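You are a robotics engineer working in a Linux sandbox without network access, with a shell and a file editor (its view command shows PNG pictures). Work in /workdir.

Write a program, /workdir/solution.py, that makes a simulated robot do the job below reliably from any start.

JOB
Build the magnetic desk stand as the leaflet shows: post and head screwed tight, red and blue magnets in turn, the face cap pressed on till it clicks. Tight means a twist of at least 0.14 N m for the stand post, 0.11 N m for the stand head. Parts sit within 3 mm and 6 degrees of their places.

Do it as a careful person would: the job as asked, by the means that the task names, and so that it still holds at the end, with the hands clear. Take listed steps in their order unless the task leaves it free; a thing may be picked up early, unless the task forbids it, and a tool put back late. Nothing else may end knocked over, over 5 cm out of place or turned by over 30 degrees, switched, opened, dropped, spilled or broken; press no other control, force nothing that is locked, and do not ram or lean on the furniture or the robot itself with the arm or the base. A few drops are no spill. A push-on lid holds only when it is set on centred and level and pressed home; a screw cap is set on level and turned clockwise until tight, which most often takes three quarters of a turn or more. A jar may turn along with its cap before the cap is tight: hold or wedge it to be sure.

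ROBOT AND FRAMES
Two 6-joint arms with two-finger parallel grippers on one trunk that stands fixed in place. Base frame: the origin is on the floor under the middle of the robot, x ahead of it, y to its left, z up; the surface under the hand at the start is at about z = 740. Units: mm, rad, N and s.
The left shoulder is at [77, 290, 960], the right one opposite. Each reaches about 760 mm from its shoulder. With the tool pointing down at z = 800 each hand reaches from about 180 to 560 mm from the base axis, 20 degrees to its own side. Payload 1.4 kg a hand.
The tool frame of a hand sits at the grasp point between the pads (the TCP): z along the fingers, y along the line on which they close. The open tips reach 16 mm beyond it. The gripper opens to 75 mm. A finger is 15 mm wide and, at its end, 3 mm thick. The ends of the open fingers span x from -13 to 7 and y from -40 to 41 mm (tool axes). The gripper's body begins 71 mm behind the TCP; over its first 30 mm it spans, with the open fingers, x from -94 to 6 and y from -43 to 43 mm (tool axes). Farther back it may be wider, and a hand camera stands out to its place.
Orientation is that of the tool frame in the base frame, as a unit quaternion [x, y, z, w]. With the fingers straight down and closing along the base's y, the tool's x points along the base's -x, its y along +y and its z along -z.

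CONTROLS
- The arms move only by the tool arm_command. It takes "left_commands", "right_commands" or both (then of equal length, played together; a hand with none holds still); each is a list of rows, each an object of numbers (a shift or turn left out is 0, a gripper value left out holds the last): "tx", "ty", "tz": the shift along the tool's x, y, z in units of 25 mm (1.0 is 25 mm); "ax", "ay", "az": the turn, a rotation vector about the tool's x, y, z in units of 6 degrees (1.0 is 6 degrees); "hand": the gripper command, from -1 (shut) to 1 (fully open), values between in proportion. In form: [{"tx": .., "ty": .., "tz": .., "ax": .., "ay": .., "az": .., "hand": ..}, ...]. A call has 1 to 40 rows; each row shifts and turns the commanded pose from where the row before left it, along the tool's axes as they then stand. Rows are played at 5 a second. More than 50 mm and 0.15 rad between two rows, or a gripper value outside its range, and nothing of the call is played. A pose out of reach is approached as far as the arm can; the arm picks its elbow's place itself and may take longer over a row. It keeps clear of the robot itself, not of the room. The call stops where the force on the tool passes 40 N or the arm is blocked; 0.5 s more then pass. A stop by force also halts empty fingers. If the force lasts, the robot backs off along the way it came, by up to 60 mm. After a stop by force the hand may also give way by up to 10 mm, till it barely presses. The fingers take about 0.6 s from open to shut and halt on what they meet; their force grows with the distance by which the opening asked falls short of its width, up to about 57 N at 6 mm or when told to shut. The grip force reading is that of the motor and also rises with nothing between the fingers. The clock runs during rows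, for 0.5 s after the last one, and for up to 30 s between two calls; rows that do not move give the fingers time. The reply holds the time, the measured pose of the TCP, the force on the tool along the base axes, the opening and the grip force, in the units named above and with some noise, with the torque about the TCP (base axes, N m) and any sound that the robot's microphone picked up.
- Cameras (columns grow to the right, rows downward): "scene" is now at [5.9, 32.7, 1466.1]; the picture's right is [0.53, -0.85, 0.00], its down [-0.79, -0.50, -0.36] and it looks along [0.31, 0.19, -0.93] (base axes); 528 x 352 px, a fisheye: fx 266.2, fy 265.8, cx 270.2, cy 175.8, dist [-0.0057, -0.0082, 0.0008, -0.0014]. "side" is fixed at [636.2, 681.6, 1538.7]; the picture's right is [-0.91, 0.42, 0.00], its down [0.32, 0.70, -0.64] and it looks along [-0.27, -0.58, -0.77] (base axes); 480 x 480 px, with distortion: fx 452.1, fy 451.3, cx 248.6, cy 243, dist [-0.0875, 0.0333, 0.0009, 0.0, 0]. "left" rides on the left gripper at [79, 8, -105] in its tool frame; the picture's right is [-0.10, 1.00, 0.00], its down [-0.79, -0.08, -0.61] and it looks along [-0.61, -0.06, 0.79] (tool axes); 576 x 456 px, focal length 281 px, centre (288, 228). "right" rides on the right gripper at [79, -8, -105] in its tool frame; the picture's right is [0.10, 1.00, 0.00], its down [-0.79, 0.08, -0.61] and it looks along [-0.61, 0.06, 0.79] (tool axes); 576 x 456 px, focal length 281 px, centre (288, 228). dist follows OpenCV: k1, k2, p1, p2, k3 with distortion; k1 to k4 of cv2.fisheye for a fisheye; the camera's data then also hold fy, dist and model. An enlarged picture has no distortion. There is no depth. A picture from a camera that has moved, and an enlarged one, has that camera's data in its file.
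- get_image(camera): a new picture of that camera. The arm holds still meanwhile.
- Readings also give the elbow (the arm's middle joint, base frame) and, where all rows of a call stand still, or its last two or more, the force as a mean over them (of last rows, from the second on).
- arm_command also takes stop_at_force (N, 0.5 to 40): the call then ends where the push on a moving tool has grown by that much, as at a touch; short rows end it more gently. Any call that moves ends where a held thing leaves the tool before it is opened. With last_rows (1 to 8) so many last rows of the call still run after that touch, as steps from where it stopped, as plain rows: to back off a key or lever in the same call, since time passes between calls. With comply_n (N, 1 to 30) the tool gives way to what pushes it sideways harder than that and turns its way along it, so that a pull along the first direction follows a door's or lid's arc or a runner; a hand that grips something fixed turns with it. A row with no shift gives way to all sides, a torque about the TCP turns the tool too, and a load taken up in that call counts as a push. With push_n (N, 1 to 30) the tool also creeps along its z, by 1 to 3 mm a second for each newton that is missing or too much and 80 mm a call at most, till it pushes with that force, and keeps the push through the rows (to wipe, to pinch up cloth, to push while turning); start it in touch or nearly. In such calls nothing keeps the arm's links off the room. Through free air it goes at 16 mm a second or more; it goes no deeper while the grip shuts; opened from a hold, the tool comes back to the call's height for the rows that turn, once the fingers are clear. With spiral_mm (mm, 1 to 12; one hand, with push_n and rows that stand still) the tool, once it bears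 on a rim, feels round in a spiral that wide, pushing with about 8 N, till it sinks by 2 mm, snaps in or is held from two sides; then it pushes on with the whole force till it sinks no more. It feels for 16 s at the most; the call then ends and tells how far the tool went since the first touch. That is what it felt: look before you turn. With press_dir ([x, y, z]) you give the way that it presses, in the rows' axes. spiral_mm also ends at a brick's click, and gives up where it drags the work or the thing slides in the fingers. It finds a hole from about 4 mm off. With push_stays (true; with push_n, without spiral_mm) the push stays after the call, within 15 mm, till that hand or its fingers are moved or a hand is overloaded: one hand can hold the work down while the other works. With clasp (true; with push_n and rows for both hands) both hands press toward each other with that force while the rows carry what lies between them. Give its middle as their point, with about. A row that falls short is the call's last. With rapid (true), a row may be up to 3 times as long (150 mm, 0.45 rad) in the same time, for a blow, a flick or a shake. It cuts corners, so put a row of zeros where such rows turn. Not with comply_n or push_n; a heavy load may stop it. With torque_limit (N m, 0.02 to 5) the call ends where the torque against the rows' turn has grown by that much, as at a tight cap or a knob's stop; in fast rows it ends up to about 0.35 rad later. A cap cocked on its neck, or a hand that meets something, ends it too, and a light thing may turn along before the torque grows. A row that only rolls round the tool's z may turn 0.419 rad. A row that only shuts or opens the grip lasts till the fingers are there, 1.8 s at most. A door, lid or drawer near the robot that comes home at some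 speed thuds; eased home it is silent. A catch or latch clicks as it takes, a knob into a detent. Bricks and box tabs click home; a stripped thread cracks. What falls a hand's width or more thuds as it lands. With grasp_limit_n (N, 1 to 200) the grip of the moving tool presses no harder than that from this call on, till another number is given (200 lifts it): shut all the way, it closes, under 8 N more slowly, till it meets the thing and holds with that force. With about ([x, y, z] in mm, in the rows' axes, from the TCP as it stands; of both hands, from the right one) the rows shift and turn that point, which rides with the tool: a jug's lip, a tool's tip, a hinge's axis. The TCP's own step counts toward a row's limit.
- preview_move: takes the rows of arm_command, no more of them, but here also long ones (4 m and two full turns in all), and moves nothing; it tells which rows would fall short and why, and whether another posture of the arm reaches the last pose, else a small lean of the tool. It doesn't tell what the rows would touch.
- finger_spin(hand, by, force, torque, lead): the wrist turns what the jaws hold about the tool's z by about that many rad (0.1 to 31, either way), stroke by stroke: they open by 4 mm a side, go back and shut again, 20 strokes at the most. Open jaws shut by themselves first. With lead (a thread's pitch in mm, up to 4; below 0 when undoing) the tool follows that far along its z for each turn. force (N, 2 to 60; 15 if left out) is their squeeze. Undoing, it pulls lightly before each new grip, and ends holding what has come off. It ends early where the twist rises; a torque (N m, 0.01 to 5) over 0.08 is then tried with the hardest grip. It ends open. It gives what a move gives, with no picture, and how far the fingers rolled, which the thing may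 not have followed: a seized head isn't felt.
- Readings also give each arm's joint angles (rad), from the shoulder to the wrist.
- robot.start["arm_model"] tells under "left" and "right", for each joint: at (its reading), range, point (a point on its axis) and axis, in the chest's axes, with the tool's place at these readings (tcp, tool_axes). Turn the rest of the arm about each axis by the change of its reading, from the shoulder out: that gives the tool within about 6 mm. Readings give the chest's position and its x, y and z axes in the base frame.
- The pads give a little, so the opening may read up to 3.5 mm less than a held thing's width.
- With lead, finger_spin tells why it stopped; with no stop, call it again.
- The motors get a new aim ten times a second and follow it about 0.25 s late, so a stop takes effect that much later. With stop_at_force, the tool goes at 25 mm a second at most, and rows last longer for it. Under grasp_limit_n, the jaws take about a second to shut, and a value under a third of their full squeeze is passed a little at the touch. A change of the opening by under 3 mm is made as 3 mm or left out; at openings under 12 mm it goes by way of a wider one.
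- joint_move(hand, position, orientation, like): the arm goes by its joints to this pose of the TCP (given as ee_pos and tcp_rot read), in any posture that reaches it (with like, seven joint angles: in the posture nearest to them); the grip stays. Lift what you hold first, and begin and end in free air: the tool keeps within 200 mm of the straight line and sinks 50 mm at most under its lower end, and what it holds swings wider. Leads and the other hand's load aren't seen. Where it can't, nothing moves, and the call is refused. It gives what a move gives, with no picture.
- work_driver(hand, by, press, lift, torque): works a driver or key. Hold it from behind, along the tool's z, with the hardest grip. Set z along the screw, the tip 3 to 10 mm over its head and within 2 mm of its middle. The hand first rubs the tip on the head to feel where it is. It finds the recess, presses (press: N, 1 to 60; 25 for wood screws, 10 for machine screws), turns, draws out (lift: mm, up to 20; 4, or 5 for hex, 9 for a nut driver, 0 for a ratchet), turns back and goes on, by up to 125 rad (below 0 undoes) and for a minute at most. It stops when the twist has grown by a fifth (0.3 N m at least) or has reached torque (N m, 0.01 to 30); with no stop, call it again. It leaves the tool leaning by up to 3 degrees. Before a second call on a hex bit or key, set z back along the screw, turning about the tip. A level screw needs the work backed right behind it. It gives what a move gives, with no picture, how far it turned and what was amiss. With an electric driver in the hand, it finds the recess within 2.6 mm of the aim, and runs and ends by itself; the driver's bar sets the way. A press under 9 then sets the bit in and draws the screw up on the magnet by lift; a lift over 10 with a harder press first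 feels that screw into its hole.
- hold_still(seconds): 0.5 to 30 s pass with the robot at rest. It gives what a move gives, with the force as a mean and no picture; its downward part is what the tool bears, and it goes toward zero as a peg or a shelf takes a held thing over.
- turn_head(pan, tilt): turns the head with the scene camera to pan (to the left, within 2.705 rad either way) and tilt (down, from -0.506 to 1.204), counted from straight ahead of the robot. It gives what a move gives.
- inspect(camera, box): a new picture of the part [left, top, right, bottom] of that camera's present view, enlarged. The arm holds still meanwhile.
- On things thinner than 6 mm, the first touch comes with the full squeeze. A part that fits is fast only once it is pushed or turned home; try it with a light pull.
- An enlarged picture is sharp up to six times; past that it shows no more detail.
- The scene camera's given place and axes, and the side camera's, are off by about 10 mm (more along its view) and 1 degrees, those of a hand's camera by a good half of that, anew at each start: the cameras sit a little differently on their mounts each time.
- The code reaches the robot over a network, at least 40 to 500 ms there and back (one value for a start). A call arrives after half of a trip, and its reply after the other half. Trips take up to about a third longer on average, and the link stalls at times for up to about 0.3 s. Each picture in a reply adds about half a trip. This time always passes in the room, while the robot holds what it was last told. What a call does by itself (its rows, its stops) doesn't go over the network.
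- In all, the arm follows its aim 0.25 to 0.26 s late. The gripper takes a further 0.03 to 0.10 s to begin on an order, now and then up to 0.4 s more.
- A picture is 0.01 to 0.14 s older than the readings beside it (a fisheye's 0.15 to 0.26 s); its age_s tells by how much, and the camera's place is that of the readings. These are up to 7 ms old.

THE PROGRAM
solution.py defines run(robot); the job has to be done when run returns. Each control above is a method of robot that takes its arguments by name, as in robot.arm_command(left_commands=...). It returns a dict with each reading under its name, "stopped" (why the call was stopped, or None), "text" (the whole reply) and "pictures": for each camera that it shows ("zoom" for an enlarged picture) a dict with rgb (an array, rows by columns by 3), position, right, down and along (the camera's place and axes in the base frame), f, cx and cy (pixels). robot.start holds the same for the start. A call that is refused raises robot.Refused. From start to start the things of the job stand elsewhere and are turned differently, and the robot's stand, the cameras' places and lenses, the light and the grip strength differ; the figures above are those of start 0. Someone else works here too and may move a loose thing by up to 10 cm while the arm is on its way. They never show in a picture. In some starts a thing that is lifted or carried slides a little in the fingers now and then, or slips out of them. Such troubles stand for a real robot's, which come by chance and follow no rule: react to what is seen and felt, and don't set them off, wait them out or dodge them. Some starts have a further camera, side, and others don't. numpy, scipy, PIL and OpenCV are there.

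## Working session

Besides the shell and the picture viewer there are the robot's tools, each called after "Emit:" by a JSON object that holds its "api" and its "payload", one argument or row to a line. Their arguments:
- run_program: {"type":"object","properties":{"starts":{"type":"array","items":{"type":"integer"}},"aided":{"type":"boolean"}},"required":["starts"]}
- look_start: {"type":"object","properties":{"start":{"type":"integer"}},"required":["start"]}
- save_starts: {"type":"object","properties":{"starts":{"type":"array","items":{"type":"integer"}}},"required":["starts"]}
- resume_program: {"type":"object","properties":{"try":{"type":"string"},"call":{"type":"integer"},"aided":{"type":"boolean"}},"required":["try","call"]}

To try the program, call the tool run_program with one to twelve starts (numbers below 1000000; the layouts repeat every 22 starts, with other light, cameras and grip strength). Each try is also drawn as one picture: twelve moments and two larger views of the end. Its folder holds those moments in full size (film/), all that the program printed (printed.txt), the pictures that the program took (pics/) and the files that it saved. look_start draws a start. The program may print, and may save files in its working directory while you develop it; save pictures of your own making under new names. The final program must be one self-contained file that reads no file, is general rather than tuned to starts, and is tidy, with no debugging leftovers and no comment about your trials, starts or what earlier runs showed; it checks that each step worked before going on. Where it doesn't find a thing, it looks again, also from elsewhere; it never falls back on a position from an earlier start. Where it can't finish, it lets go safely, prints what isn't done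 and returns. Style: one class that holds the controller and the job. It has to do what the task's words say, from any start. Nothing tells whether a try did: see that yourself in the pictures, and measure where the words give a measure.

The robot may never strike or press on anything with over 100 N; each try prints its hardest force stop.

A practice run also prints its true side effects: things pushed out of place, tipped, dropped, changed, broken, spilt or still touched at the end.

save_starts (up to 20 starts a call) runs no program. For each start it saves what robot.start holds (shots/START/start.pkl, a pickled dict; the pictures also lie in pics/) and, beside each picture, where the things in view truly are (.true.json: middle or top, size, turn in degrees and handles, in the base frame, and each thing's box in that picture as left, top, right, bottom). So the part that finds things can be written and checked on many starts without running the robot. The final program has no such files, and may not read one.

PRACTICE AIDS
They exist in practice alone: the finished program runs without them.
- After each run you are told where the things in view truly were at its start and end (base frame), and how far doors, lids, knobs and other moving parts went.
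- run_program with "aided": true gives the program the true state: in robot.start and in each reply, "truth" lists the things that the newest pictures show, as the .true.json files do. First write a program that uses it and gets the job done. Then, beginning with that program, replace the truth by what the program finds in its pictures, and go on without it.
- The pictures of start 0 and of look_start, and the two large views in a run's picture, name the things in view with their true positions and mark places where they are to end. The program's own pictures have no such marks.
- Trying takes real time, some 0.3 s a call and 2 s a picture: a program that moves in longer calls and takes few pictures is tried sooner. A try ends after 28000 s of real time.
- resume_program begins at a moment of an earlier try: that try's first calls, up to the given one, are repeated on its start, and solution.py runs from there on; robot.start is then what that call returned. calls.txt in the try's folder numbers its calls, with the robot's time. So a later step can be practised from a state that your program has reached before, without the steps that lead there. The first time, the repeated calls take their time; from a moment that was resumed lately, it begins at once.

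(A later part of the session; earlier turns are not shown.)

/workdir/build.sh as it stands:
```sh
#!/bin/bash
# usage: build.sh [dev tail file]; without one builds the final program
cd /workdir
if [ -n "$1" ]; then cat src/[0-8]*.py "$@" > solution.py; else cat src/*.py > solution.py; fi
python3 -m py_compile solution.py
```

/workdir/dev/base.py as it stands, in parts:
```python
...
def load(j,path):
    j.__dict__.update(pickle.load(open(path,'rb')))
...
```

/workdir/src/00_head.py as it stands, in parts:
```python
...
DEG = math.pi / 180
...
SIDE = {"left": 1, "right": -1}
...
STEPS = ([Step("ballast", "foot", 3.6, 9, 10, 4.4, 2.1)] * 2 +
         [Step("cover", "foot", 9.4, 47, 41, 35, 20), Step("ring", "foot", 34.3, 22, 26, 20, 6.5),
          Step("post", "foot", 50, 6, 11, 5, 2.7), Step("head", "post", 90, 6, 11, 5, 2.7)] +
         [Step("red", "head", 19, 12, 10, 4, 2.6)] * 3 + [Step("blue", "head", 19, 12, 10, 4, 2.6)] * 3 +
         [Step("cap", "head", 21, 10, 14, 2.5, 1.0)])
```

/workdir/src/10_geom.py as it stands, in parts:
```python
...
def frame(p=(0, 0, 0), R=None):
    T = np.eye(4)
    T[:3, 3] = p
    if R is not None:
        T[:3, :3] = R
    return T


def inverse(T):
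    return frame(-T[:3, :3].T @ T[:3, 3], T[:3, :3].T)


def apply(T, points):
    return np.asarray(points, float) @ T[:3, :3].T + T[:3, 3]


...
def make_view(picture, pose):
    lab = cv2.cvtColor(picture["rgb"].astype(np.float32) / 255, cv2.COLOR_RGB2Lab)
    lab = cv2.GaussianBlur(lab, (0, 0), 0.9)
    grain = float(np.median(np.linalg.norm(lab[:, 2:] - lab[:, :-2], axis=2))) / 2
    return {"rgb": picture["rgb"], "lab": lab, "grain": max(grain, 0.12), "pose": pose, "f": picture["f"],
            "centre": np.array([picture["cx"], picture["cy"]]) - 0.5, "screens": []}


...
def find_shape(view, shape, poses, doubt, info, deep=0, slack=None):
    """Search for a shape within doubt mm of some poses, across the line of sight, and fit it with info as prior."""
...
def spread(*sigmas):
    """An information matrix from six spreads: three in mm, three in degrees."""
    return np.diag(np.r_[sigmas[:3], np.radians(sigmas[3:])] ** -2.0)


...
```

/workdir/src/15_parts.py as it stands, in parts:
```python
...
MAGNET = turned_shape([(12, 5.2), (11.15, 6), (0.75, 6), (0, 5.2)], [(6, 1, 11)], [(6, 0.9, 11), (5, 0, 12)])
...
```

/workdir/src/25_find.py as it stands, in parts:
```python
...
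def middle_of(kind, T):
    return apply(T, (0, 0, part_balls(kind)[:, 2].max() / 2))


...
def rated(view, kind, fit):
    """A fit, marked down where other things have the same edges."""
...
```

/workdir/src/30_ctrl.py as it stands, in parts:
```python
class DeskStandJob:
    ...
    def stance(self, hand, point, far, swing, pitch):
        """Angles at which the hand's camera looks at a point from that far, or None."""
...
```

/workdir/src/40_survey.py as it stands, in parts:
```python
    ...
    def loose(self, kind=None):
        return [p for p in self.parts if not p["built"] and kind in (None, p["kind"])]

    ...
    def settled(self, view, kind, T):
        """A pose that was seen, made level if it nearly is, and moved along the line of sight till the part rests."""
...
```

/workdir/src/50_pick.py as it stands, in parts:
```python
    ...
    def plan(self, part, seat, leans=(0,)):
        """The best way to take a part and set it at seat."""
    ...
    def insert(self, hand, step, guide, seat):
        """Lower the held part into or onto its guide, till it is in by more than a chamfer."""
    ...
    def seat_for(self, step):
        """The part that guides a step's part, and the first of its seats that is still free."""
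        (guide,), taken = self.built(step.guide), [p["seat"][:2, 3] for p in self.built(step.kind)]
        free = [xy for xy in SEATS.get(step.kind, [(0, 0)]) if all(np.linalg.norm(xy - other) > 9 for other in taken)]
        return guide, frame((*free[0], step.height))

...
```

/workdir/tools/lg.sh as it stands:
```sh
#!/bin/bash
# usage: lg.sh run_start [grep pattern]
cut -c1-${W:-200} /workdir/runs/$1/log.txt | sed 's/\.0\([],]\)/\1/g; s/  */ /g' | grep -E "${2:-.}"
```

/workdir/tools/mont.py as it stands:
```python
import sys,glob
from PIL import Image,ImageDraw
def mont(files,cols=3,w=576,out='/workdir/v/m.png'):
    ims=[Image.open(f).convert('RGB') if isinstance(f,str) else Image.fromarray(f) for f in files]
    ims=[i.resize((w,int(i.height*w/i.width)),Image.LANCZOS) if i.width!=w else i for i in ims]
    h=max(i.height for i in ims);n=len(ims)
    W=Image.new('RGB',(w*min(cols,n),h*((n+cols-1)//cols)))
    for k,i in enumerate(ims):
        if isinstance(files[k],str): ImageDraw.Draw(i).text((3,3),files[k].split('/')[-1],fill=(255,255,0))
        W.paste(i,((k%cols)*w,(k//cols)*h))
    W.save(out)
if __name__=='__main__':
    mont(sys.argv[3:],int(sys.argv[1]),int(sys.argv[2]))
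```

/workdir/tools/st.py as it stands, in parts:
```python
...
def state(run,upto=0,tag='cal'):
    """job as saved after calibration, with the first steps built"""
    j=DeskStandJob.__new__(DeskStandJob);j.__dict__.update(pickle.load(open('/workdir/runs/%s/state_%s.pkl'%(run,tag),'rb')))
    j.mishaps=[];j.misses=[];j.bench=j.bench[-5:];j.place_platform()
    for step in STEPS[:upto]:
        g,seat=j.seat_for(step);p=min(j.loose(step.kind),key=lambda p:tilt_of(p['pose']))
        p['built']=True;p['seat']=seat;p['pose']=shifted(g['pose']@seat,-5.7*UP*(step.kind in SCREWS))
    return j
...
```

```bash
cd /workdir && cat src/60_screw.py src/70_job.py src/90_run.py; cat tools/fullplan.py; cat dev/base.py dev/t8.py
```

```text
    # ------------------------------------------------------------ screwing and pressing

    def moment_about(self, hand, point):
        lever = (self.tool(hand)[:3, 3] - point) / 1000
        return self.now[hand + "_moment"] + np.cross(lever, self.now[hand + "_wrist_force"])

    def swing(self, hand, T, axis, start, end, push=0.0):
        """Lead the tool about an upright axis from one angle to another, both counted from T, pushing down.

        While it pushes it braces, as far as it can: a grip gives way about the line on which it closes."""
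        turns = np.linspace(start, end, int(abs(end - start) / (0.07 if push else 0.12)) + 2)
        path = np.array([self.solve(hand, turned(T, rot_z(turn), axis)) for turn in turns])
        ways = np.clip(np.gradient(path, axis=0) / (abs(turns[1] - turns[0]) + 1e-9) / 0.02, -1, 1)
        aims = []
        for a, way, turn in zip(path, ways, turns):
            facing = rot_z(turn) @ np.cross(T[:3, 1], UP)
            brace = facing * (facing @ self.brace if push else 0)
            aims.append(self.lead(hand, a, way) + self.pressing(hand, a, axis, -push * UP, brace))
        self.play(hand, aims, rest=1)

    def plan_strokes(self, hand, part, height):
        """How good a hand is for working on top of the stand, its pitch, and the yaws between which it can turn."""
        kind, place = part["kind"], frame(part["pose"][:3, 3])
        solids = self.obstacles(self.built())
        middle = heading(place[:3, 3] - arm_base(hand))
        ways = []
        for degrees in range(15, 56, 5):
            def easy(yaw):
                T = place @ grip_pose(kind, yaw, degrees * DEG, height)
                a = self.solve(hand, T)
                return (self.within_reach(hand, a, 0.2) and a[2] > 0.9 and
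                        clearance(moved_balls(T, arm_balls(hand, a, 75)), solids) > 15)

            first, last = (len(list(itertools.takewhile(easy, middle + side * np.arange(0, 51, 5) * DEG))) - 1
                           for side in (1, -1))
            worth = first + last - degrees / 2 + (hand in self.out) - 100 * (first + last < 8)
            ways.append((worth, hand, degrees * DEG, middle + 5 * DEG * first, middle - 5 * DEG * last))
        return max(ways)

    def see_screw(self, hand, part, guide):
        """Measure where a part that is being screwed stands; returns that, and how high it is on its guide."""
        points = np.r_[part_points(part["kind"], part["pose"]), part_points(guide["kind"], guide["pose"])]
        view = self.look(hand, points[np.abs(points[:, 2] - part["pose"][2, 3]) < 60], 8)
        below = self.see_stand(view, guide, 14, part)
        expected = below @ inverse(guide["pose"]) @ part["pose"]
        poses = [expected @ frame(R=rot_z(a * DEG)) for a in range(0, 60 if part["kind"] == "head" else 1, 10)]
        seen, _, share = max((fit_shape(self.screened(view, part), SHAPES[part["kind"]], T,
                                        (T, spread(0.7, 0.7, 1.5, 0.5, 0.5, 10)), (9, 6, 4, 3, 2)) for T in poses),
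                             key=lambda fit: fit[2])
        if share < 0.35:
            raise Trouble("the %s is not seen on the %s" % (part["kind"], guide["kind"]))
        height = offset(below, seen)[2]
        part["pose"] = frame(guide["pose"][:3, 3] + height * UP, rot_z(heading(seen[:3, 0])))
        return seen, height - SCREWS[part["kind"]].home

    def stroke(self, hand, part, T, axis, span, step, push, enough):
        """Turn the gripped part clockwise in steps, by span or till the last two twists read are enough.

        The hand presses down so that the loose foot does not turn along, and braces against what would tip it onto
        its rim. Returns the turn and the twists."""
        axis = np.r_[axis[:2], T[2, 3] - 10]
        twists, turn, inside = [], 0.0, apply(inverse(T), axis)
        while turn < span - 1e-6 and not (len(twists) > 1 and np.mean(twists[-2:]) > enough):
            start, turn = turn, min(turn + step, span)
            self.swing(hand, T, axis, -start, -turn, push)
            moment, facing = self.moment_about(hand, (*axis[:2], MAT)), np.cross(self.tool(hand)[:3, 1], UP)
            self.brace = limited(self.brace + 0.5 * facing * (facing @ moment), 1.0)
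            twists += [moment[2]] * (2 if moment[2] > enough + 0.1 else 1)
            if np.linalg.norm((apply(self.tool(hand), inside) - axis)[:2]) > 5 + 0.3 * push:
                break       # the stand has begun to roll away
        part["pose"] = part["pose"] @ frame(R=rot_z(-turn))
        self.play(hand, [self.slack(hand)], rest=1)
        return turn, twists

    def tighten(self, step):
        """Run a part down its thread in long strokes, then pull it tight in short ones that cannot tip the stand."""
        kind, (part,), (guide,), screw = step.kind, self.built(step.kind), self.built(step.guide), SCREWS[step.kind]
        worth, hand, pitch, first, last = max(self.plan_strokes(hand, part, screw.height) for hand in SIDE)
        if worth < -50:
            raise Trouble("no hand can turn the %s" % kind)

        def grip(pose, yaw):
            return frame(pose[:3, 3]) @ grip_pose(kind, yaw, pitch, screw.height)

        width, middle = min(GRIPS[kind].width + 24, 75), (first + last) / 2
        over = part_balls(kind)[:, 2].max() - screw.height + 15
        self.travel(hand, self.above(hand, grip(part["pose"], middle), TIPS, over), width)
        seen, left = self.see_screw(hand, part, guide)
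        self.glide(hand, grip(seen, middle), TIPS)
        yaw, idle, snug, margin, self.brace = middle, [0.06] * 3, False, 0.09, np.zeros(3)
        for _ in range(int(6 * 2 * math.pi / (first - last)) + 10):
            start = middle + 15 * DEG if snug else first
            self.swing(hand, grip(seen, start), seen[:3, 3], yaw - start, 0)
            seen, left = self.see_screw(hand, part, guide)
            self.trim(hand, grip(seen, start), TIPS, 1.2, 3)
            self.set_jaws(hand, 0)
            if not -4.5 < self.opening(hand) - GRIPS[kind].width < 1.5:
                raise Trouble("the fingers did not close on the %s" % kind)
            friction = np.median(idle)      # the twist read while the thread runs free is the arm's own
            if snug:
                way = 36 * DEG, 3 * DEG, 22, friction + screw.twist + margin
            else:
                way = first - last, (first - last) / 3 if left > 1.0 else 12 * DEG, 15, friction + 0.06
            turn, twists = self.stroke(hand, part, grip(seen, start), seen[:3, 3], *way)
            yaw = start - turn
            self.set_jaws(hand, width)
            reached = np.mean(twists[-2:])
            if snug and reached > way[-1]:
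                break
            if snug and reached > friction + screw.twist:
                margin = max(margin - 0.02, 0.035)
            idle += [] if snug else twists
            snug = left < -0.1 or left < 2 and reached > friction + 0.05
        else:
            raise Trouble("the %s does not come tight" % kind)
        _, left = self.see_screw(hand, part, guide)
        self.glide(hand, shifted(self.tool(hand), over * UP), TIPS)
        if left > 2:
            raise Trouble("the %s has jammed on its thread" % kind)
        part["pose"][2, 3], part["fast"] = guide["pose"][2, 3] + screw.home, True

    def press(self, step):
        """Press the cap home with the shut fingertips, harder and harder till it clicks."""
        (part,), (guide,) = self.built(step.kind), self.built(step.guide)
        _, hand, pitch, first, last = max(self.plan_strokes(hand, part, CAP_TOP) for hand in SIDE)
        grip = grip_pose(step.kind, (first + last) / 2, pitch, CAP_TOP)
        self.travel(hand, self.above(hand, frame(part["pose"][:3, 3]) @ grip, TIPS, 25), 0)
        view = self.look(hand, part_points(step.kind, part["pose"]), 25)
        T = frame(self.see_stand(view, guide, 7)[:3, 3] + step.height * UP) @ grip
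        self.glide(hand, shifted(T, 8 * UP), TIPS)
        self.trim(hand, T, TIPS, 0.8)
        self.sink(hand, self.height_over(hand, T, TIPS) + 2)
        a = self.angles(hand)
        for push in (7, 12, 17, 22, 26, 30):
            if not self.clicked:
                aim = self.lead(hand, a, SHOULDER) + self.pressing(hand, a, apply(T, TIPS), -push * UP)
                self.play(hand, [aim], rest=3)
        self.play(hand, [self.slack(hand)], rest=1)
        self.glide(hand, shifted(T, 30 * UP), TIPS)
        part["built"] = part["fast"] = self.clicked
        if not self.clicked:
            raise Trouble("the cap does not click")

    # ------------------------------------------------------------ the job

    def release(self):
        """After a mishap: put down what is still held and lift the hands clear."""
        for hand in sorted(self.out):
            if self.held and self.opening(hand) > GRIPS[self.held["kind"]].width - 5:
                self.put_aside(hand)
            elif self.held:
                self.parts = [p for p in self.parts if p is not self.held]
                self.held = None
            else:
                self.play(hand, [self.slack(hand)], rest=1)
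                self.set_jaws(hand, min(self.opening(hand) + 12, 75))
            self.back_off(hand)

    def back_off(self, hand):
        """Lift the hand. Close to the robot's body it goes back the way it came instead."""
        if body_room(hand, self.angles(hand), self.opening(hand)) < 15:
            self.steer(hand, self.waypoint[hand], pace=8)
        else:
            self.glide(hand, shifted(self.tool(hand), 45 * UP), TIPS)

    def put_aside(self, hand):
        part, kind = self.held, self.held["kind"]
        self.back_off(hand)
        solids, width = self.obstacles(), GRIPS[kind].width + 12
        spots = self.free_spots(hand, span_of(kind) + 8)[::7][:6]
        lies = [np.eye(3)] + [part["pose"][:3, :3]] * (tilt_of(part["pose"]) > 25 * DEG)
        poses = [shifted(resting(kind, rot_z(yaw * DEG) @ R), spot)
                 for R in lies for spot in spots for yaw in range(0, 360, 15)]
        goal = min(poses, key=lambda T: self.awkwardness(hand, T @ inverse(part["grasp"]), width, solids))
        self.set_down(hand, goal, goal)

    def persist(self, action, *details):
        """Do something, and try it again after a mishap."""
        self.mishaps, self.misses = [], []
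        for attempt in range(8):
            try:
                if attempt:
                    self.release()
                    self.survey()
                return action(*details)
            except (Trouble, self.robot.Refused, np.linalg.LinAlgError) as trouble:
                last = trouble
                self.mishaps += [self.tool(hand) for hand in self.out]
        raise Trouble(str(last))

    def make_room(self):
        """Move those magnets aside that a hand could not take later without brushing the stand."""
        for part in self.loose("red") + self.loose("blue"):
            if self.on_stand(part["pose"], ELBOW_ROOM):
                self.relay(self.plan_relay(part, shifted(self.foot["pose"], POCKET_HEIGHT * UP)))

    def check_magnets(self):
        """Make sure that all magnets still sit in their pockets before the cap hides them."""
        (head,) = self.built("head")
        if not any(self.on_stand(cap["pose"]) for cap in self.loose("cap")):
            hand = self.hover(head["pose"][:3, 3] + 25 * UP)
            for part in self.built("red") + self.built("blue"):
                part["built"] = False
                self.confirm(hand, part, head, part["seat"])
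                part["built"] = True

    def steps_left(self):
        done = [p["kind"] for p in self.built() if p["kind"] not in (*SCREWS, "cap") or p.get("fast")]
        return [step for i, step in enumerate(STEPS) if STEPS[:i + 1].count(step) > done.count(step.kind)]

    def advance(self):
        """Do the next step of the leaflet, or what is left of it."""
        step = self.steps_left()[0]
        if len(self.built(step.kind)) < STOCK[step.kind]:
            if step.kind == "post" and not self.mishaps:
                self.make_room()
            if step.kind == "cap":
                self.check_magnets()
            self.place(step)
        if step.kind in SCREWS:
            self.tighten(step)
        if step.kind == "cap":
            self.press(step)

    def withdraw(self):
        for hand in sorted(self.out):
            self.park(hand)

    def run(self):
        try:
            self.persist(self.survey)
            for hand in ("right", "left"):
                self.persist(self.calibrate, hand)
            self.place_platform()
            for _ in range(2 * len(STEPS)):
                if self.steps_left():
                    self.persist(self.advance)
        except Trouble as trouble:
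            print("Stopped because %s." % trouble)
        left = [step.kind for step in self.steps_left()]
        print("Not done: %s." % ", ".join(left) if left else "The desk stand is built.")
        for action in (self.release, self.withdraw) if left else (self.withdraw,):
            try:
                action()
            except (Trouble, self.robot.Refused) as trouble:
                print("The hands are not clear: %s." % trouble)


def run(robot):
    DeskStandJob(robot).run()
"""plans every step incl. detours, as fetch would; prints the costly ones"""
import sys;sys.path.insert(0,'/workdir/tools')
from st import *
for run in sys.argv[1:]:
    j=state(run,0);out=[];t0=time.time()
    for step in STEPS:
        g,seat=j.seat_for(step);txt='';worst=0
        for k in range(5):
            ws=[]
            for p in j.loose(step.kind):
                if all(w.cost>6 for w in ws):ws.append(j.plan(p,g['pose']@seat))
            if not ws:txt+='MISSING';worst=999;w=None;break
            w=min(ws,key=lambda w:w.cost)
            d=next(filter(None,(j.detour(x,g['pose']@seat) for x in ws if x.cost==w.cost>AWKWARD)),None)
            worst=max(worst,w.cost)
            if not k:txt=str(w.part['pose'][:2,3].astype(int))
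            if not d:txt+='%.0f'%w.cost;break
            txt+='(%.0f)%s%.0f>'%(w.cost,'S' if tilt_of(d.rest)>.3 else 'R',d.cost);d.part['pose']=d.rest;j.out={d.hand}
        if worst>35:out.append(step.kind+txt)
        if w is None:continue
        p=w.part;p['built']=True;p['seat']=seat;p['pose']=shifted(g['pose']@seat,-5.7*UP*(step.kind in SCREWS))
        if w.hand:j.out={w.hand}
    print(run,int(run.split('start')[1])%22,' '.join(out),'%.0fs'%(time.time()-t0),flush=True)

import pickle,time,os,sys
np.set_printoptions(precision=2,suppress=True,linewidth=200)
KIND={'stand foot':'foot','ballast weight':'ballast','foot cover':'cover','trim ring':'ring','stand post':'post','stand head':'head','red magnet':'red','blue magnet':'blue','face cap':'cap'}
LOG=open('log.txt','w')
def say(*a):
    LOG.write(' '.join(('%.2f'%x if isinstance(x,float) else str(x)) for x in a)+'\n');LOG.flush()
VIEWS=[];_fit=fit_shape;_make=make_view
os.makedirs('v',exist_ok=True)
def retire(v):
    if 'rgb' not in v:return
    im=v['rgb'].copy()
    for i,((n,T,s,px,_),col) in enumerate(zip(v['fits'].values(),[(255,0,255),(255,255,0),(0,255,255),(255,128,0)]*20)):
        for p in px: cv2.circle(im,tuple(np.round(p*16).astype(int)),10,col,-1,cv2.LINE_AA,4)
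        cv2.putText(im,'%s %.2f'%(n,s),(5,30+16*i),0,.5,col)
    cv2.imwrite('v/%03d.jpg'%v['n'],im[...,::-1])
    pickle.dump({**{k:x for k,x in v.items() if k not in('lab','edges','maps','rgb')},'png':cv2.imencode('.png',v['rgb'])[1]},open('v/%03d.pkl'%v['n'],'wb'))
    for k in('lab','edges','maps','rgb','screens'):v.pop(k,None)
def make_view(p,pose):
    v=_make(p,pose);v['n']=len(VIEWS);v['fits']={};VIEWS.append(v)
    for o in VIEWS[:-3]:retire(o)
    return v
def name_of(shape):
    return next((k for k,s in SHAPES.items() if s is shape),'stand' if 'pieces' in shape else 'other')
def fit_shape(view,shape,T,prior,*a,**k):
    r=_fit(view,shape,T,prior,*a,**k);n=name_of(shape)
    if 'fits' in view:
        key=(n,tuple(np.round(prior[0][:2,3]/25)) if n in('red','ballast') else 0)
        if r[2]>view['fits'].get(key,(0,0,-1))[2]:view['fits'][key]=(n,r[0],r[2],seen_edges(view,shape,r[0],7)[1],list(view['screens']))
    return r
WR=[]
def dump(j):
    pickle.dump(WR,open('wr.pkl','wb'))
    for v in VIEWS:retire(v)
class Spy:
    def __init__(s,r):s.r=r;s.start=r.start;s.Refused=r.Refused;s.n=0
    def __getattr__(s,k):
        f=getattr(s.r,k)
        def g(**kw):
            s.n+=1;r=f(**kw);s.last=r
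            t=[l for l in r['text'].split('\n') if any(w in l.lower() for w in('sound','click','thud','crack','heard','short','stopped'))]
            if t or r.get('stopped'):say('  !call',s.n,k,r.get('stopped'),t)
            return r
        return g
STATE=('aim','lag','errors','sightings','lens','out','held','parts','foot','pallet','bench')
def save(j,tag):
    pickle.dump({'call':j.robot.n,**{k:v for k,v in j.__dict__.items() if k not in('robot','now')}},open('state_%s.pkl'%tag,'wb'));say('STATE',tag,'call',j.robot.n)
def load(j,path):
    j.__dict__.update(pickle.load(open(path,'rb')))
def begin(robot,run=None,tag=None):
    global AIDED
    AIDED='truth' in robot.start;robot=Spy(robot)
    if run is None:return DeskStandJob(robot)
    import glob
    j=DeskStandJob.__new__(DeskStandJob);j.robot=robot;load(j,glob.glob('/workdir/runs/%s*/state_%s.pkl'%(run,tag))[0]);robot.n=j.__dict__.pop('call',29)
    j.now=robot.hold_still(seconds=0.5)
    if not hasattr(j,'optics'):j.optics={h:(281.,np.array([576.,456.])) for h in SIDE}
    return j
def true_of(j,kind):
    return [(t['centre'],t['yaw'],t['tilt']) for t in j.robot.last.get('truth',[]) if KIND.get(t['name'])==kind]
def from_truth(j,s):
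    sys.path.insert(0,'/workdir/tools');from truth import truth
    for t in truth(s%22):
        c=np.array(t['centre'])
        if t['name']=='desk stand pallet':j.pallet=frame((c[0],c[1],MAT))
        if t['name'] in KIND:
            k=KIND[t['name']];yaw=t['yaw']*DEG+(math.pi/2 if k in('ballast','foot') else 0)
            j.parts.append(dict(kind=k,pose=frame((c[0],c[1],t['foot_top_z'][0]),rot_z(yaw)),built=k=='foot'))
    j.foot=next(p for p in j.parts if p['kind']=='foot')
    box=lambda lo,hi:hull(apply(j.pallet,corners(lo,hi)))
    j.bench=[box((-210,-900,-300),(700,900,-12)),box((-150,-350,-12),(150,350,0)),hull(apply(j.pallet,[(x,y,z) for y in(-300,370) for x,z in((175,-12),(320,230),(450,230),(450,-12))]))]
def trace(cls,name,after):
    f=getattr(cls,name)
    def g(self,*a,**k):
        n=self.robot.n;r=f(self,*a,**k)
        try:after(self,r,self.robot.n-n,*a,**k)
        except Exception as e:say('trace',name,repr(e))
        return r
    setattr(cls,name,g)
def off(A,B):
    e=offset(A,B);return np.r_[e[:3],e[3:]/DEG]
def woff(A,B):
    return np.r_[B[:3,3]-A[:3,3],rot_log(B[:3,:3]@A[:3,:3].T)/DEG]
def fits():
    v=VIEWS[-1];return 'v%d '%v['n']+' '.join('%s %.2f'%(f[0],f[2]) for f in v['fits'].values())
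J=DeskStandJob
trace(J,'trim',lambda j,r,n,h,T,pt,*a,**k:say('   trim',n,r,apply(j.tool(h),pt)-apply(T,pt)) if VERB>1 or n>11 else 0)
trace(J,'see_part',lambda j,r,n,h,p,d,o=():say(' see',fits(),p['pose'][:3,3],'tilt',tilt_of(p['pose'])/DEG) if VERB else 0)
trace(J,'watch',lambda j,r,n,h,g,s,d,**k:say(' watch',fits(),'guide',woff(g['pose']@s,r)[:3],'held',woff(r,j.tool(h)@j.held['grasp']),'grasp',j.held['grasp'][:3,3]) if VERB else 0)
trace(J,'pick',lambda j,r,n,w:say('PICK',w.part['kind'],w.hand,'cost',float(w.cost),'pitch',round(math.degrees(math.atan2(np.cross(w.hold[:3,1],UP)@w.hold[:3,2],-w.hold[2,2]))),'lean',round(tilt_of(w.goal)/DEG),'at',w.pose[:3,3].round(),'calls',n,'open',j.opening(w.hand),'grasp',w.part['grasp'][:3,3],'#',j.robot.n))
trace(J,'calibrate',lambda j,r,n,h:n and say('CAL',h,len(j.sightings[h]),'res',np.abs([off(k,j.tool(h,a)@rel) for a,rel,k,W in j.sightings[h]]).max(0),'off',j.errors[h][5:11]/DEG,'lens',j.lens[h][:3,3]))
VERB=2
trace(J,'steer',lambda j,r,n,h,goal,free=ALL_JOINTS,*a,**k:say('   steer miss',(j.angles(h)-goal)*free/DEG,'at',goal,'#',j.robot.n) if not k.get('touching') and np.abs((j.angles(h)-goal)*free).max()>1.8*DEG else 0)
VERB=1
trace(J,'play',lambda j,r,n,h,*a,**k:WR.append((h,j.aim[h].copy(),j.angles(h),j.now[h+'_wrist_force'],j.now[h+'_moment'],j.held and j.held['kind'])))
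trace(J,'sits',lambda j,r,n,h,p,g,s,w=2:say('SITS',r,p['kind'],fits(),off(g['pose']@s,p['pose']),'foot',j.foot['pose'][:2,3],heading(j.foot['pose'][:3,0])/DEG,true_of(j,'foot')))
def _st(j,r,n,h,p,T,ax,span,step,push,enough):
    cops=[]
    for w in WR[-n:-1][::max(1,(n-1)//3)]:
        P=j.tool(h,w[2]);R=rot_z(heading(np.cross(P[:3,1],UP)));Mf=w[4]+np.cross((P[:3,3]-(*ax[:2],MAT))/1000,w[3])
        cops.append('%d,%d'%tuple((R.T@np.cross(UP,Mf))[:2]/(w[3][2]+3.5)*1000))
    say(' stroke %d'%(r[0]/DEG),'p%d'%push,' '.join('%d'%(100*t) for t in r[1]),'/%d'%(100*enough),'Fz %d'%WR[-2][3][2],'cop',' '.join(cops),'b',j.brace[:2].round(1),'at',ax[:2].round(1),'left %.1f'%(p['pose'][2,3]-j.built({'post':'foot','head':'post'}[p['kind']])[0]['pose'][2,3]-SCREWS[p['kind']].home),'#',j.robot.n)
trace(J,'stroke',_st)
trace(J,'wiggle',lambda j,r,n,h,T,p,d:say('  wiggle',n,j.held['kind'],'sank %.1f of %.1f'%(forward(h,WR[-n-1][2])[2,3]-forward(h,WR[-1][2])[2,3],d),j.now[h+'_wrist_force']))
trace(J,'press',lambda j,r,n,s:say('PRESSED',n,[w[3] for w in WR[-5:-2]],fits()))
trace(J,'see_screw',lambda j,r,n,h,p,g:say(' screw',fits(),'left',r[1]) if VERB>1 else 0)
trace(J,'plan_strokes',lambda j,r,n,h,p,z:say('strokes',r[0],r[1],np.array(r[2:])/DEG))
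_lg=J.let_go
def let_go(j,h,*a):
    p=j.held;say(' release',p['kind'],'z %.1f'%((j.tool(h)@p['grasp'])[2,3]-MAT),j.now[h+'_wrist_force']);_lg(j,h,*a)
J.let_go=let_go
AIDED=False
trace(J,'take_stock',lambda j,r,n,v:say('STOCK v%d'%v['n'],' '.join('%s%s%s'%(p['kind'],tuple(int(x) for x in p['pose'][:2,3]),'t%d'%(tilt_of(p['pose'])/DEG) if tilt_of(p['pose'])>.1 else '') for p in j.loose()).replace(', ',','),'#',j.robot.n))
trace(J,'set_down',lambda j,r,n,h,p,q:say('SETDOWN',h,p[:3,3],'#',j.robot.n))
class Trouble(RuntimeError):
    def __init__(s,m):super().__init__(m);say('TROUBLE',m,fits() if VIEWS else '')
START=int(os.getcwd().split('start')[-1])
trace(J,'advance',lambda j,r,n:say('BUILT',12-len(j.steps_left()),STEPS[12-len(j.steps_left())].kind,'#',j.robot.n))
trace(J,'calibrate',lambda j,r,n,h:h=='left' and save(j,'cal'))
def run(robot):
    j=begin(robot)
    try:j.run();say('END',j.robot.n)
    finally:dump(j);say('lag',j.lag['left']/DEG,j.lag['right']/DEG,'kick',j.kick['left'].ravel()/DEG)
```

```bash
cd /workdir && cat tools/st.py; nproc; ./build.sh dev/base.py dev/t8.py; ls runs | grep -E '^03[6-9]|^04' | tr '\n' ' '; W=200 tools/lg.sh 041_start81 'STOCK|PICK|TROUBLE|SETDOWN|BUILT' | head -60
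```

```text
import sys;sys.path.insert(0,'/workdir/tools')
from plan import *
def state(run,upto=0,tag='cal'):
    """job as saved after calibration, with the first steps built"""
    j=DeskStandJob.__new__(DeskStandJob);j.__dict__.update(pickle.load(open('/workdir/runs/%s/state_%s.pkl'%(run,tag),'rb')))
    j.mishaps=[];j.misses=[];j.bench=j.bench[-5:];j.place_platform()
    for step in STEPS[:upto]:
        g,seat=j.seat_for(step);p=min(j.loose(step.kind),key=lambda p:tilt_of(p['pose']))
        p['built']=True;p['seat']=seat;p['pose']=shifted(g['pose']@seat,-5.7*UP*(step.kind in SCREWS))
    return j
def why(j,h,T,w,solids):
    a=j.solve(h,T)
    bad=np.where((a<JOINT_LOW+.12)|(a>JOINT_HIGH-.12))[0]
    if len(bad):return 'j%d'%bad[0]
    if body_room(h,a,w)<=0:return 'B'
    if not j.within_reach(h,a,.12,w):return 'b'
    c=j.awkwardness(h,T,w,solids)
    return 'X' if c==math.inf else '%d'%c
2
036_start10 036_start24 036_start27 036_start36 036_start37 037_start28 037_start30 037_start33 037_start35 037_start38 038_start25 038_start26 038_start31 038_start39 038_start45 039_start40 039_start41 039_start42 039_start43 039_start48 039_start53 040_start34 040_start44 040_start49 040_start55 040_start56 040_start59 041_start66 041_start67 041_start68 041_start71 041_start72 041_start78 041_start80 041_start81 042_start81 STOCK v1 foot(446,18) cover(422,344) head(472,-157) cap(528,-270) ballast(307,151) ballast(372,152) post(477,154) ring(326,282) red(561,-15) red(574,96) red(369,-248) blue(331,-142) blue(309,-249) blu
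STOCK v13 cover(421,344) head(472,-156) cap(529,-270) ballast(372,152) ballast(307,151) post(478,154) ring(326,282) red(561,-15) red(574,96) red(369,-248) blue(331,-142) blue(309,-249) blue(240,-184)t
STOCK v25 cover(421,344) head(472,-156) cap(528,-270) ballast(307,151) ballast(372,152) post(477,154) ring(326,282) red(561,-15) red(574,96) red(369,-248) blue(309,-249) blue(331,-142) blue(240,-184)t
PICK ballast left cost 9.63 pitch 10 lean 0 at [373. 152. 752.] calls 6 open 53.40 grasp [ 3.33 0. 23.16] # 96
BUILT 0 ballast # 116
PICK ballast left cost 8.93 pitch 10 lean 0 at [308. 151. 752.] calls 10 open 53.40 grasp [ 3.14 -0. 23.11] # 130
BUILT 1 ballast # 151
PICK cover left cost 4.51 pitch 10 lean 0 at [422. 344. 752.] calls 7 open 25.00 grasp [ 5.05 0. 31.85] # 162
BUILT 2 cover # 185
PICK ring left cost 8.21 pitch 10 lean 0 at [326. 282. 751.] calls 8 open 23.00 grasp [ 2.66 0. 20.24] # 197
BUILT 3 ring # 218
PICK post left cost 0.31 pitch 10 lean 0 at [478. 154. 752.] calls 11 open 18.90 grasp [ 9.11 0. 61.06] # 232
TROUBLE the arm did not get there: stopped in row 6 (left hand): the held thing left the tool; the commanded pose is now the measured one v53 post 0.69
STOCK v55 head(472,-156) cap(529,-270) post(449,162) red(561,-15) red(574,96) red(369,-248) blue(309,-249) blue(331,-142) blue(240,-184)t90 # 242
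PICK post left cost 1.60 pitch 10 lean 0 at [450. 163. 752.] calls 9 open 19.20 grasp [ 9.64 0. 60.38] # 254
BUILT 4 post # 452
PICK head right cost 2.28 pitch 20 lean 0 at [ 473. -157. 752.] calls 8 open 57.30 grasp [ 6.81 -0. 25.14] # 465
BUILT 5 head # 667
PICK red right cost 7.87 pitch 15 lean 0 at [ 369. -249. 752.] calls 7 open 10.90 grasp [ 3.75 0. 23.63] # 679
BUILT 6 red # 693
PICK red left cost 9.07 pitch 20 lean 0 at [574. 97. 740.] calls 8 open 10.60 grasp [ 5.66 -0. 23.5 ] # 706
BUILT 7 red # 721
TROUBLE the red is not where it was v117 red 0.39 red 0.31
STOCK v119 cap(529,-270) blue(309,-249) blue(331,-142) blue(240,-184)t90 # 737
STOCK v120 cap(529,-270) red(561,-24) blue(309,-249) blue(331,-142) blue(240,-184)t90 # 740
TROUBLE the red is not where it was v121 red 0.18 red 0.16
STOCK v123 cap(528,-270) blue(309,-249) blue(331,-142) blue(240,-184)t90 # 756
STOCK v124 cap(528,-270) blue(309,-249) blue(331,-142) blue(240,-184)t90 # 759
STOCK v125 cap(528,-270) red(562,-6) blue(309,-249) blue(331,-142) blue(240,-184)t90 # 764
PICK red right cost 9.26 pitch 25 lean 0 at [545. -9. 753.] calls 8 open 10.60 grasp [ 7.26 -0. 24.06] # 783
BUILT 8 red # 797
PICK blue right cost 21.23 pitch 20 lean 0 at [ 332. -142. 752.] calls 8 open 10.60 grasp [ 5.45 -0. 23.74] # 808
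BUILT 9 blue # 828
PICK blue right cost 25.01 pitch 25 lean 0 at [ 309. -250. 752.] calls 9 open 10.90 grasp [ 6.22 -0. 23.74] # 840
BUILT 10 blue # 859
PICK blue right cost 37.71 pitch 80 lean 90 at [ 241. -184. 746.] calls 10 open 10.90 grasp [ 1.65 0. 13.87] # 874
SETDOWN right [300.74 12.55 757.88] # 883
TROUBLE the blue is not where it was v151 red 0.07
STOCK v153 cap(528,-270) blue(282,70)t89 # 899
PICK blue left cost 22.58 pitch 55 lean 12 at [283. 71. 758.] calls 18 open 10.60 grasp [10.96 -0. 20.61] # 920
SETDOWN left [460.98 298.97 753.22] # 929
PICK blue left cost 21.58 pitch 15 lean 0 at [462. 300. 752.] calls 9 open 10.60 grasp [ 3.73 0. 22.93] # 942
BUILT 11 blue # 962
TROUBLE the hand cannot be lined up v171 cap 0.64
STOCK v173 cap(528,-270) # 1013
PICK cap right cost 6.28 pitch 20 lean 0 at [ 529. -270. 752.] calls 12 open 57.60 grasp [ 4.76 -0. 20.39] # 1038
BUILT 12 cap # 1074
```

```bash
cd /workdir && cat tools/plan.py | head -30; cat > /tmp/sp.py <<'E'
import sys;sys.path.insert(0,'/workdir/tools')
from st import *
run='041_start81'
for n,xy in((117,(561,-15)),(121,(561,-24))):
    j=state(run,8)
    v=pickle.load(open('/workdir/runs/%s/v/%03d.pkl'%(run,n),'rb'))
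    rgb=cv2.imdecode(v['png'],1)
    view=make_view({'rgb':rgb,'f':v['f'],'cx':v['centre'][0]+.5,'cy':v['centre'][1]+.5},v['pose'])
    print(v.keys(),[(f[0],f[1][:3,3],f[2]) for f in v['fits'].values()])
    for wide,deep in((14,0),(22,12)):
        old=frame((*xy,740))
        f=rated(view,'red',find_shape(view,MAGNET,[old],wide,spread(wide,wide,4+deep,5,5,10),deep))
        print(n,wide,deep,f[0][:3,3],f[2],j.settled(view,'red',f[0])[:3,3], apply(inverse(j.pallet),f[0][:3,3]))
E
OMP_NUM_THREADS=1 python3 /tmp/sp.py; python3 tools/mont.py 3 500 runs/041_start81/v/117.jpg runs/041_start81/v/121.jpg runs/041_start81/v/126.jpg
```

```text
import sys,time;sys.path.insert(0,'/workdir/tools')
from vis import *
exec(compile(''.join(open(f).read() for f in sorted(glob.glob('/workdir/src/[3-8]*.py'))),'ctrl','exec'))
KIND={'stand foot':'foot','ballast weight':'ballast','foot cover':'cover','trim ring':'ring','stand post':'post','stand head':'head','red magnet':'red','blue magnet':'blue','face cap':'cap'}
class R:pass
def job(n):
    r=R();r.start=pickle.load(open('shots/%d/start.pkl'%n,'rb'));j=DeskStandJob(r);j.out={'left'}
    for t in truth(n):
        c=np.array(t['centre'])
        if 'pallet' in t['name']:j.pallet=frame((c[0],c[1],MAT))
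        if t['name'] in KIND:
            k=KIND[t['name']];yaw=t['yaw']*DEG+(math.pi/2 if k in('ballast','foot') else 0)
            T=frame((c[0],c[1],t['foot_top_z'][0]),rot_z(yaw))
            if 5<t['tilt']<175:T=shifted(resting(k,rot_z(yaw)@rot_y(90*DEG if t['tilt']>80 else 0)),(c[0],c[1],TABLE if k in COLOURS or k=='head' else MAT))
            j.parts.append(dict(kind=k,pose=T,built=k=='foot'))
    j.foot=next(p for p in j.parts if p['kind']=='foot')
    boxes=(((-210,-900,-300),(700,900,-12)),((-150,-350,-12),(150,350,0)))
    j.bench=[PLATFORM]+[hull(apply(j.pallet,corners(*b))) for b in boxes]+[prism(4,MAT,MAT+11,*apply(j.pallet,p)[:2]) for p in PEGS]
    j.leaflet=apply(j.pallet@frame((215,30,-12)),LEAFLET_BULK);j.bench.append(hull(j.leaflet))
    return j
if __name__=='__main__':
  for n in map(int,sys.argv[1:]):
    j=job(n);out=[];t0=time.time()
    for step in STEPS:
        g,seat=j.seat_for(step)
        ws=[j.plan(p,g['pose']@seat) for p in j.loose(step.kind)]
        if not ws:out.append(step.kind+' MISSING');continue
        w=min(ws,key=lambda w:w.cost);p=w.part
        out.append('%s %s'%(step.kind[:3],'%s%d c%.0f'%(w.hand[0],round(w.pitch/DEG),w.cost) if w.hand else 'INF')+(str((p['pose'][:2,3]-j.foot['pose'][:2,3]).astype(int)) if w.cost>30 else ''))
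        if w.hand:j.out={w.hand}
dict_keys(['grain', 'pose', 'f', 'centre', 'screens', 'n', 'fits', 'hand', 'angles', 'slack', 'png']) [('red', array([539.78, -10.67, 754.94]), 0.39170925226784303), ('red', array([549.87,  -9.83, 752.45]), 0.30544214823814075)]
117 14 0 [547.42  -3.64 741.12] 0.3020389663213797 [542.16  -8.33 752.  ] [141.82 -23.93 -10.88]
117 22 12 [540.31 -10.32 756.97] 0.7461779919949184 [542.71  -8.2  752.  ] [134.6  -30.5    4.97]
dict_keys(['grain', 'pose', 'f', 'centre', 'screens', 'n', 'fits', 'hand', 'angles', 'slack', 'png']) [('red', array([549.89, -26.9 , 752.76]), 0.18267952386112565), ('red', array([564.15, -16.09, 743.78]), 0.16369794730379633)]
121 14 0 [559.05 -12.35 740.32] 0.16363736246801094 [559.26 -12.12 740.  ] [153.31 -32.82 -11.68]
121 22 12 [542.08 -10.82 756.1 ] 0.7476250093152544 [544.17  -8.88 752.  ] [136.37 -31.02   4.1 ]
```

View /workdir/v/m.png

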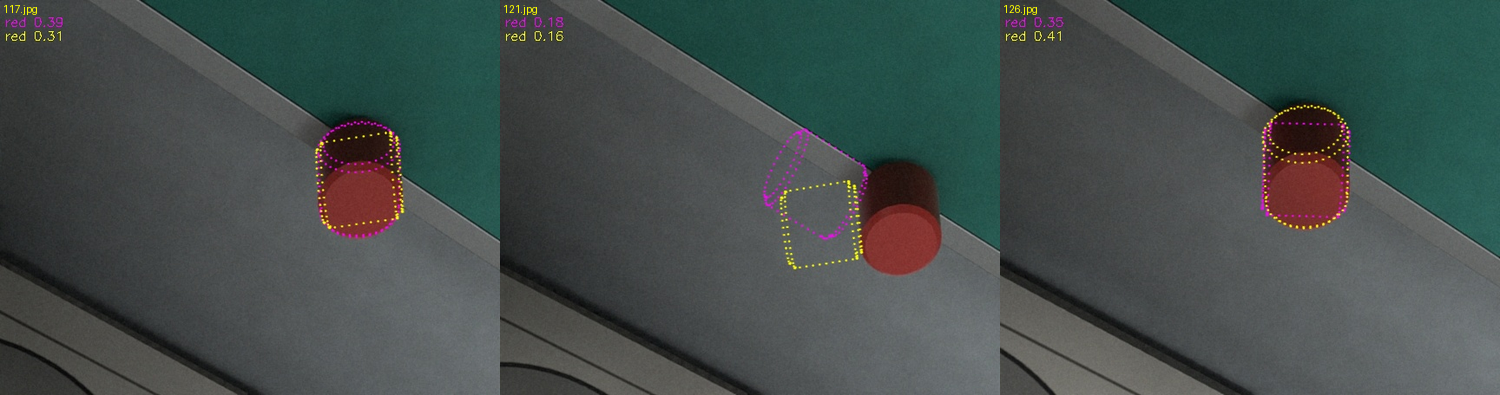

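```bash
cd /workdir && cat > /tmp/p15.py <<'E'
import sys;sys.path.insert(0,'/workdir/tools')
from st import *
j=state('041_start81',6)
g,seat=j.seat_for(STEPS[6])
p=min(j.loose('red'),key=lambda p:np.linalg.norm(p['pose'][:2,3]-(561,-15)))
for xyz in((543,-8,752),(545,-9,752)):
    p['pose']=frame(xyz);w=j.plan(p,g['pose']@seat);print(xyz,w.cost,w.hand)
p['pose']=frame((561,-15,740))
for sw in(0,40,-40):
  for h in SIDE:print(sw,h,j.stance(h,middle_of('red',p['pose']),170,sw*DEG,0) is not None)
E
export OMP_NUM_THREADS=1; (python3 /tmp/p15.py; python3 tools/fullplan.py 036_start36 036_start37 040_start59 037_start33 039_start53 036_start10 037_start28 037_start30 037_start35) > /tmp/a.txt 2>&1 & (python3 tools/fullplan.py 037_start38 038_start25 038_start26 038_start31 038_start45 039_start41 039_start42 039_start43 039_start48 041_start66 041_start67) > /tmp/b.txt 2>&1; wait; cat /tmp/a.txt /tmp/b.txt
```

```text
(543, -8, 752) 10.409346361969474 right
(545, -9, 752) 10.689159431680645 right
0 left True
0 right True
40 left False
40 right True
-40 left False
-40 right True
036_start36 14 blue[213 -54](inf)S29>(87)R30>21 29s
036_start37 15 blue[ 225 -202](inf)S30>(82)R30>23 24s
040_start59 15 blue[ 219 -186](inf)S22>(80)R20>20 23s
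037_start33 11  11s
039_start53 9  13s
036_start10 10 blue[202   8](49)R20>21 14s
037_start28 6 red[365 159](75)R33>11 blue[666 -88](59)R31>32 blue[369  47](inf)R33>33 cap[ 700 -187](137)R114>10 25s
037_start30 8  14s
037_start35 13 blue[646  38](57)R28>28 10s
037_start38 16  9s
038_start25 3  12s
038_start26 4  10s
038_start31 9  12s
038_start45 1  11s
039_start41 19  13s
039_start42 20 red[622 -15]inf 16s
039_start43 21  12s
039_start48 4  11s
041_start66 0  11s
041_start67 1  11s
```

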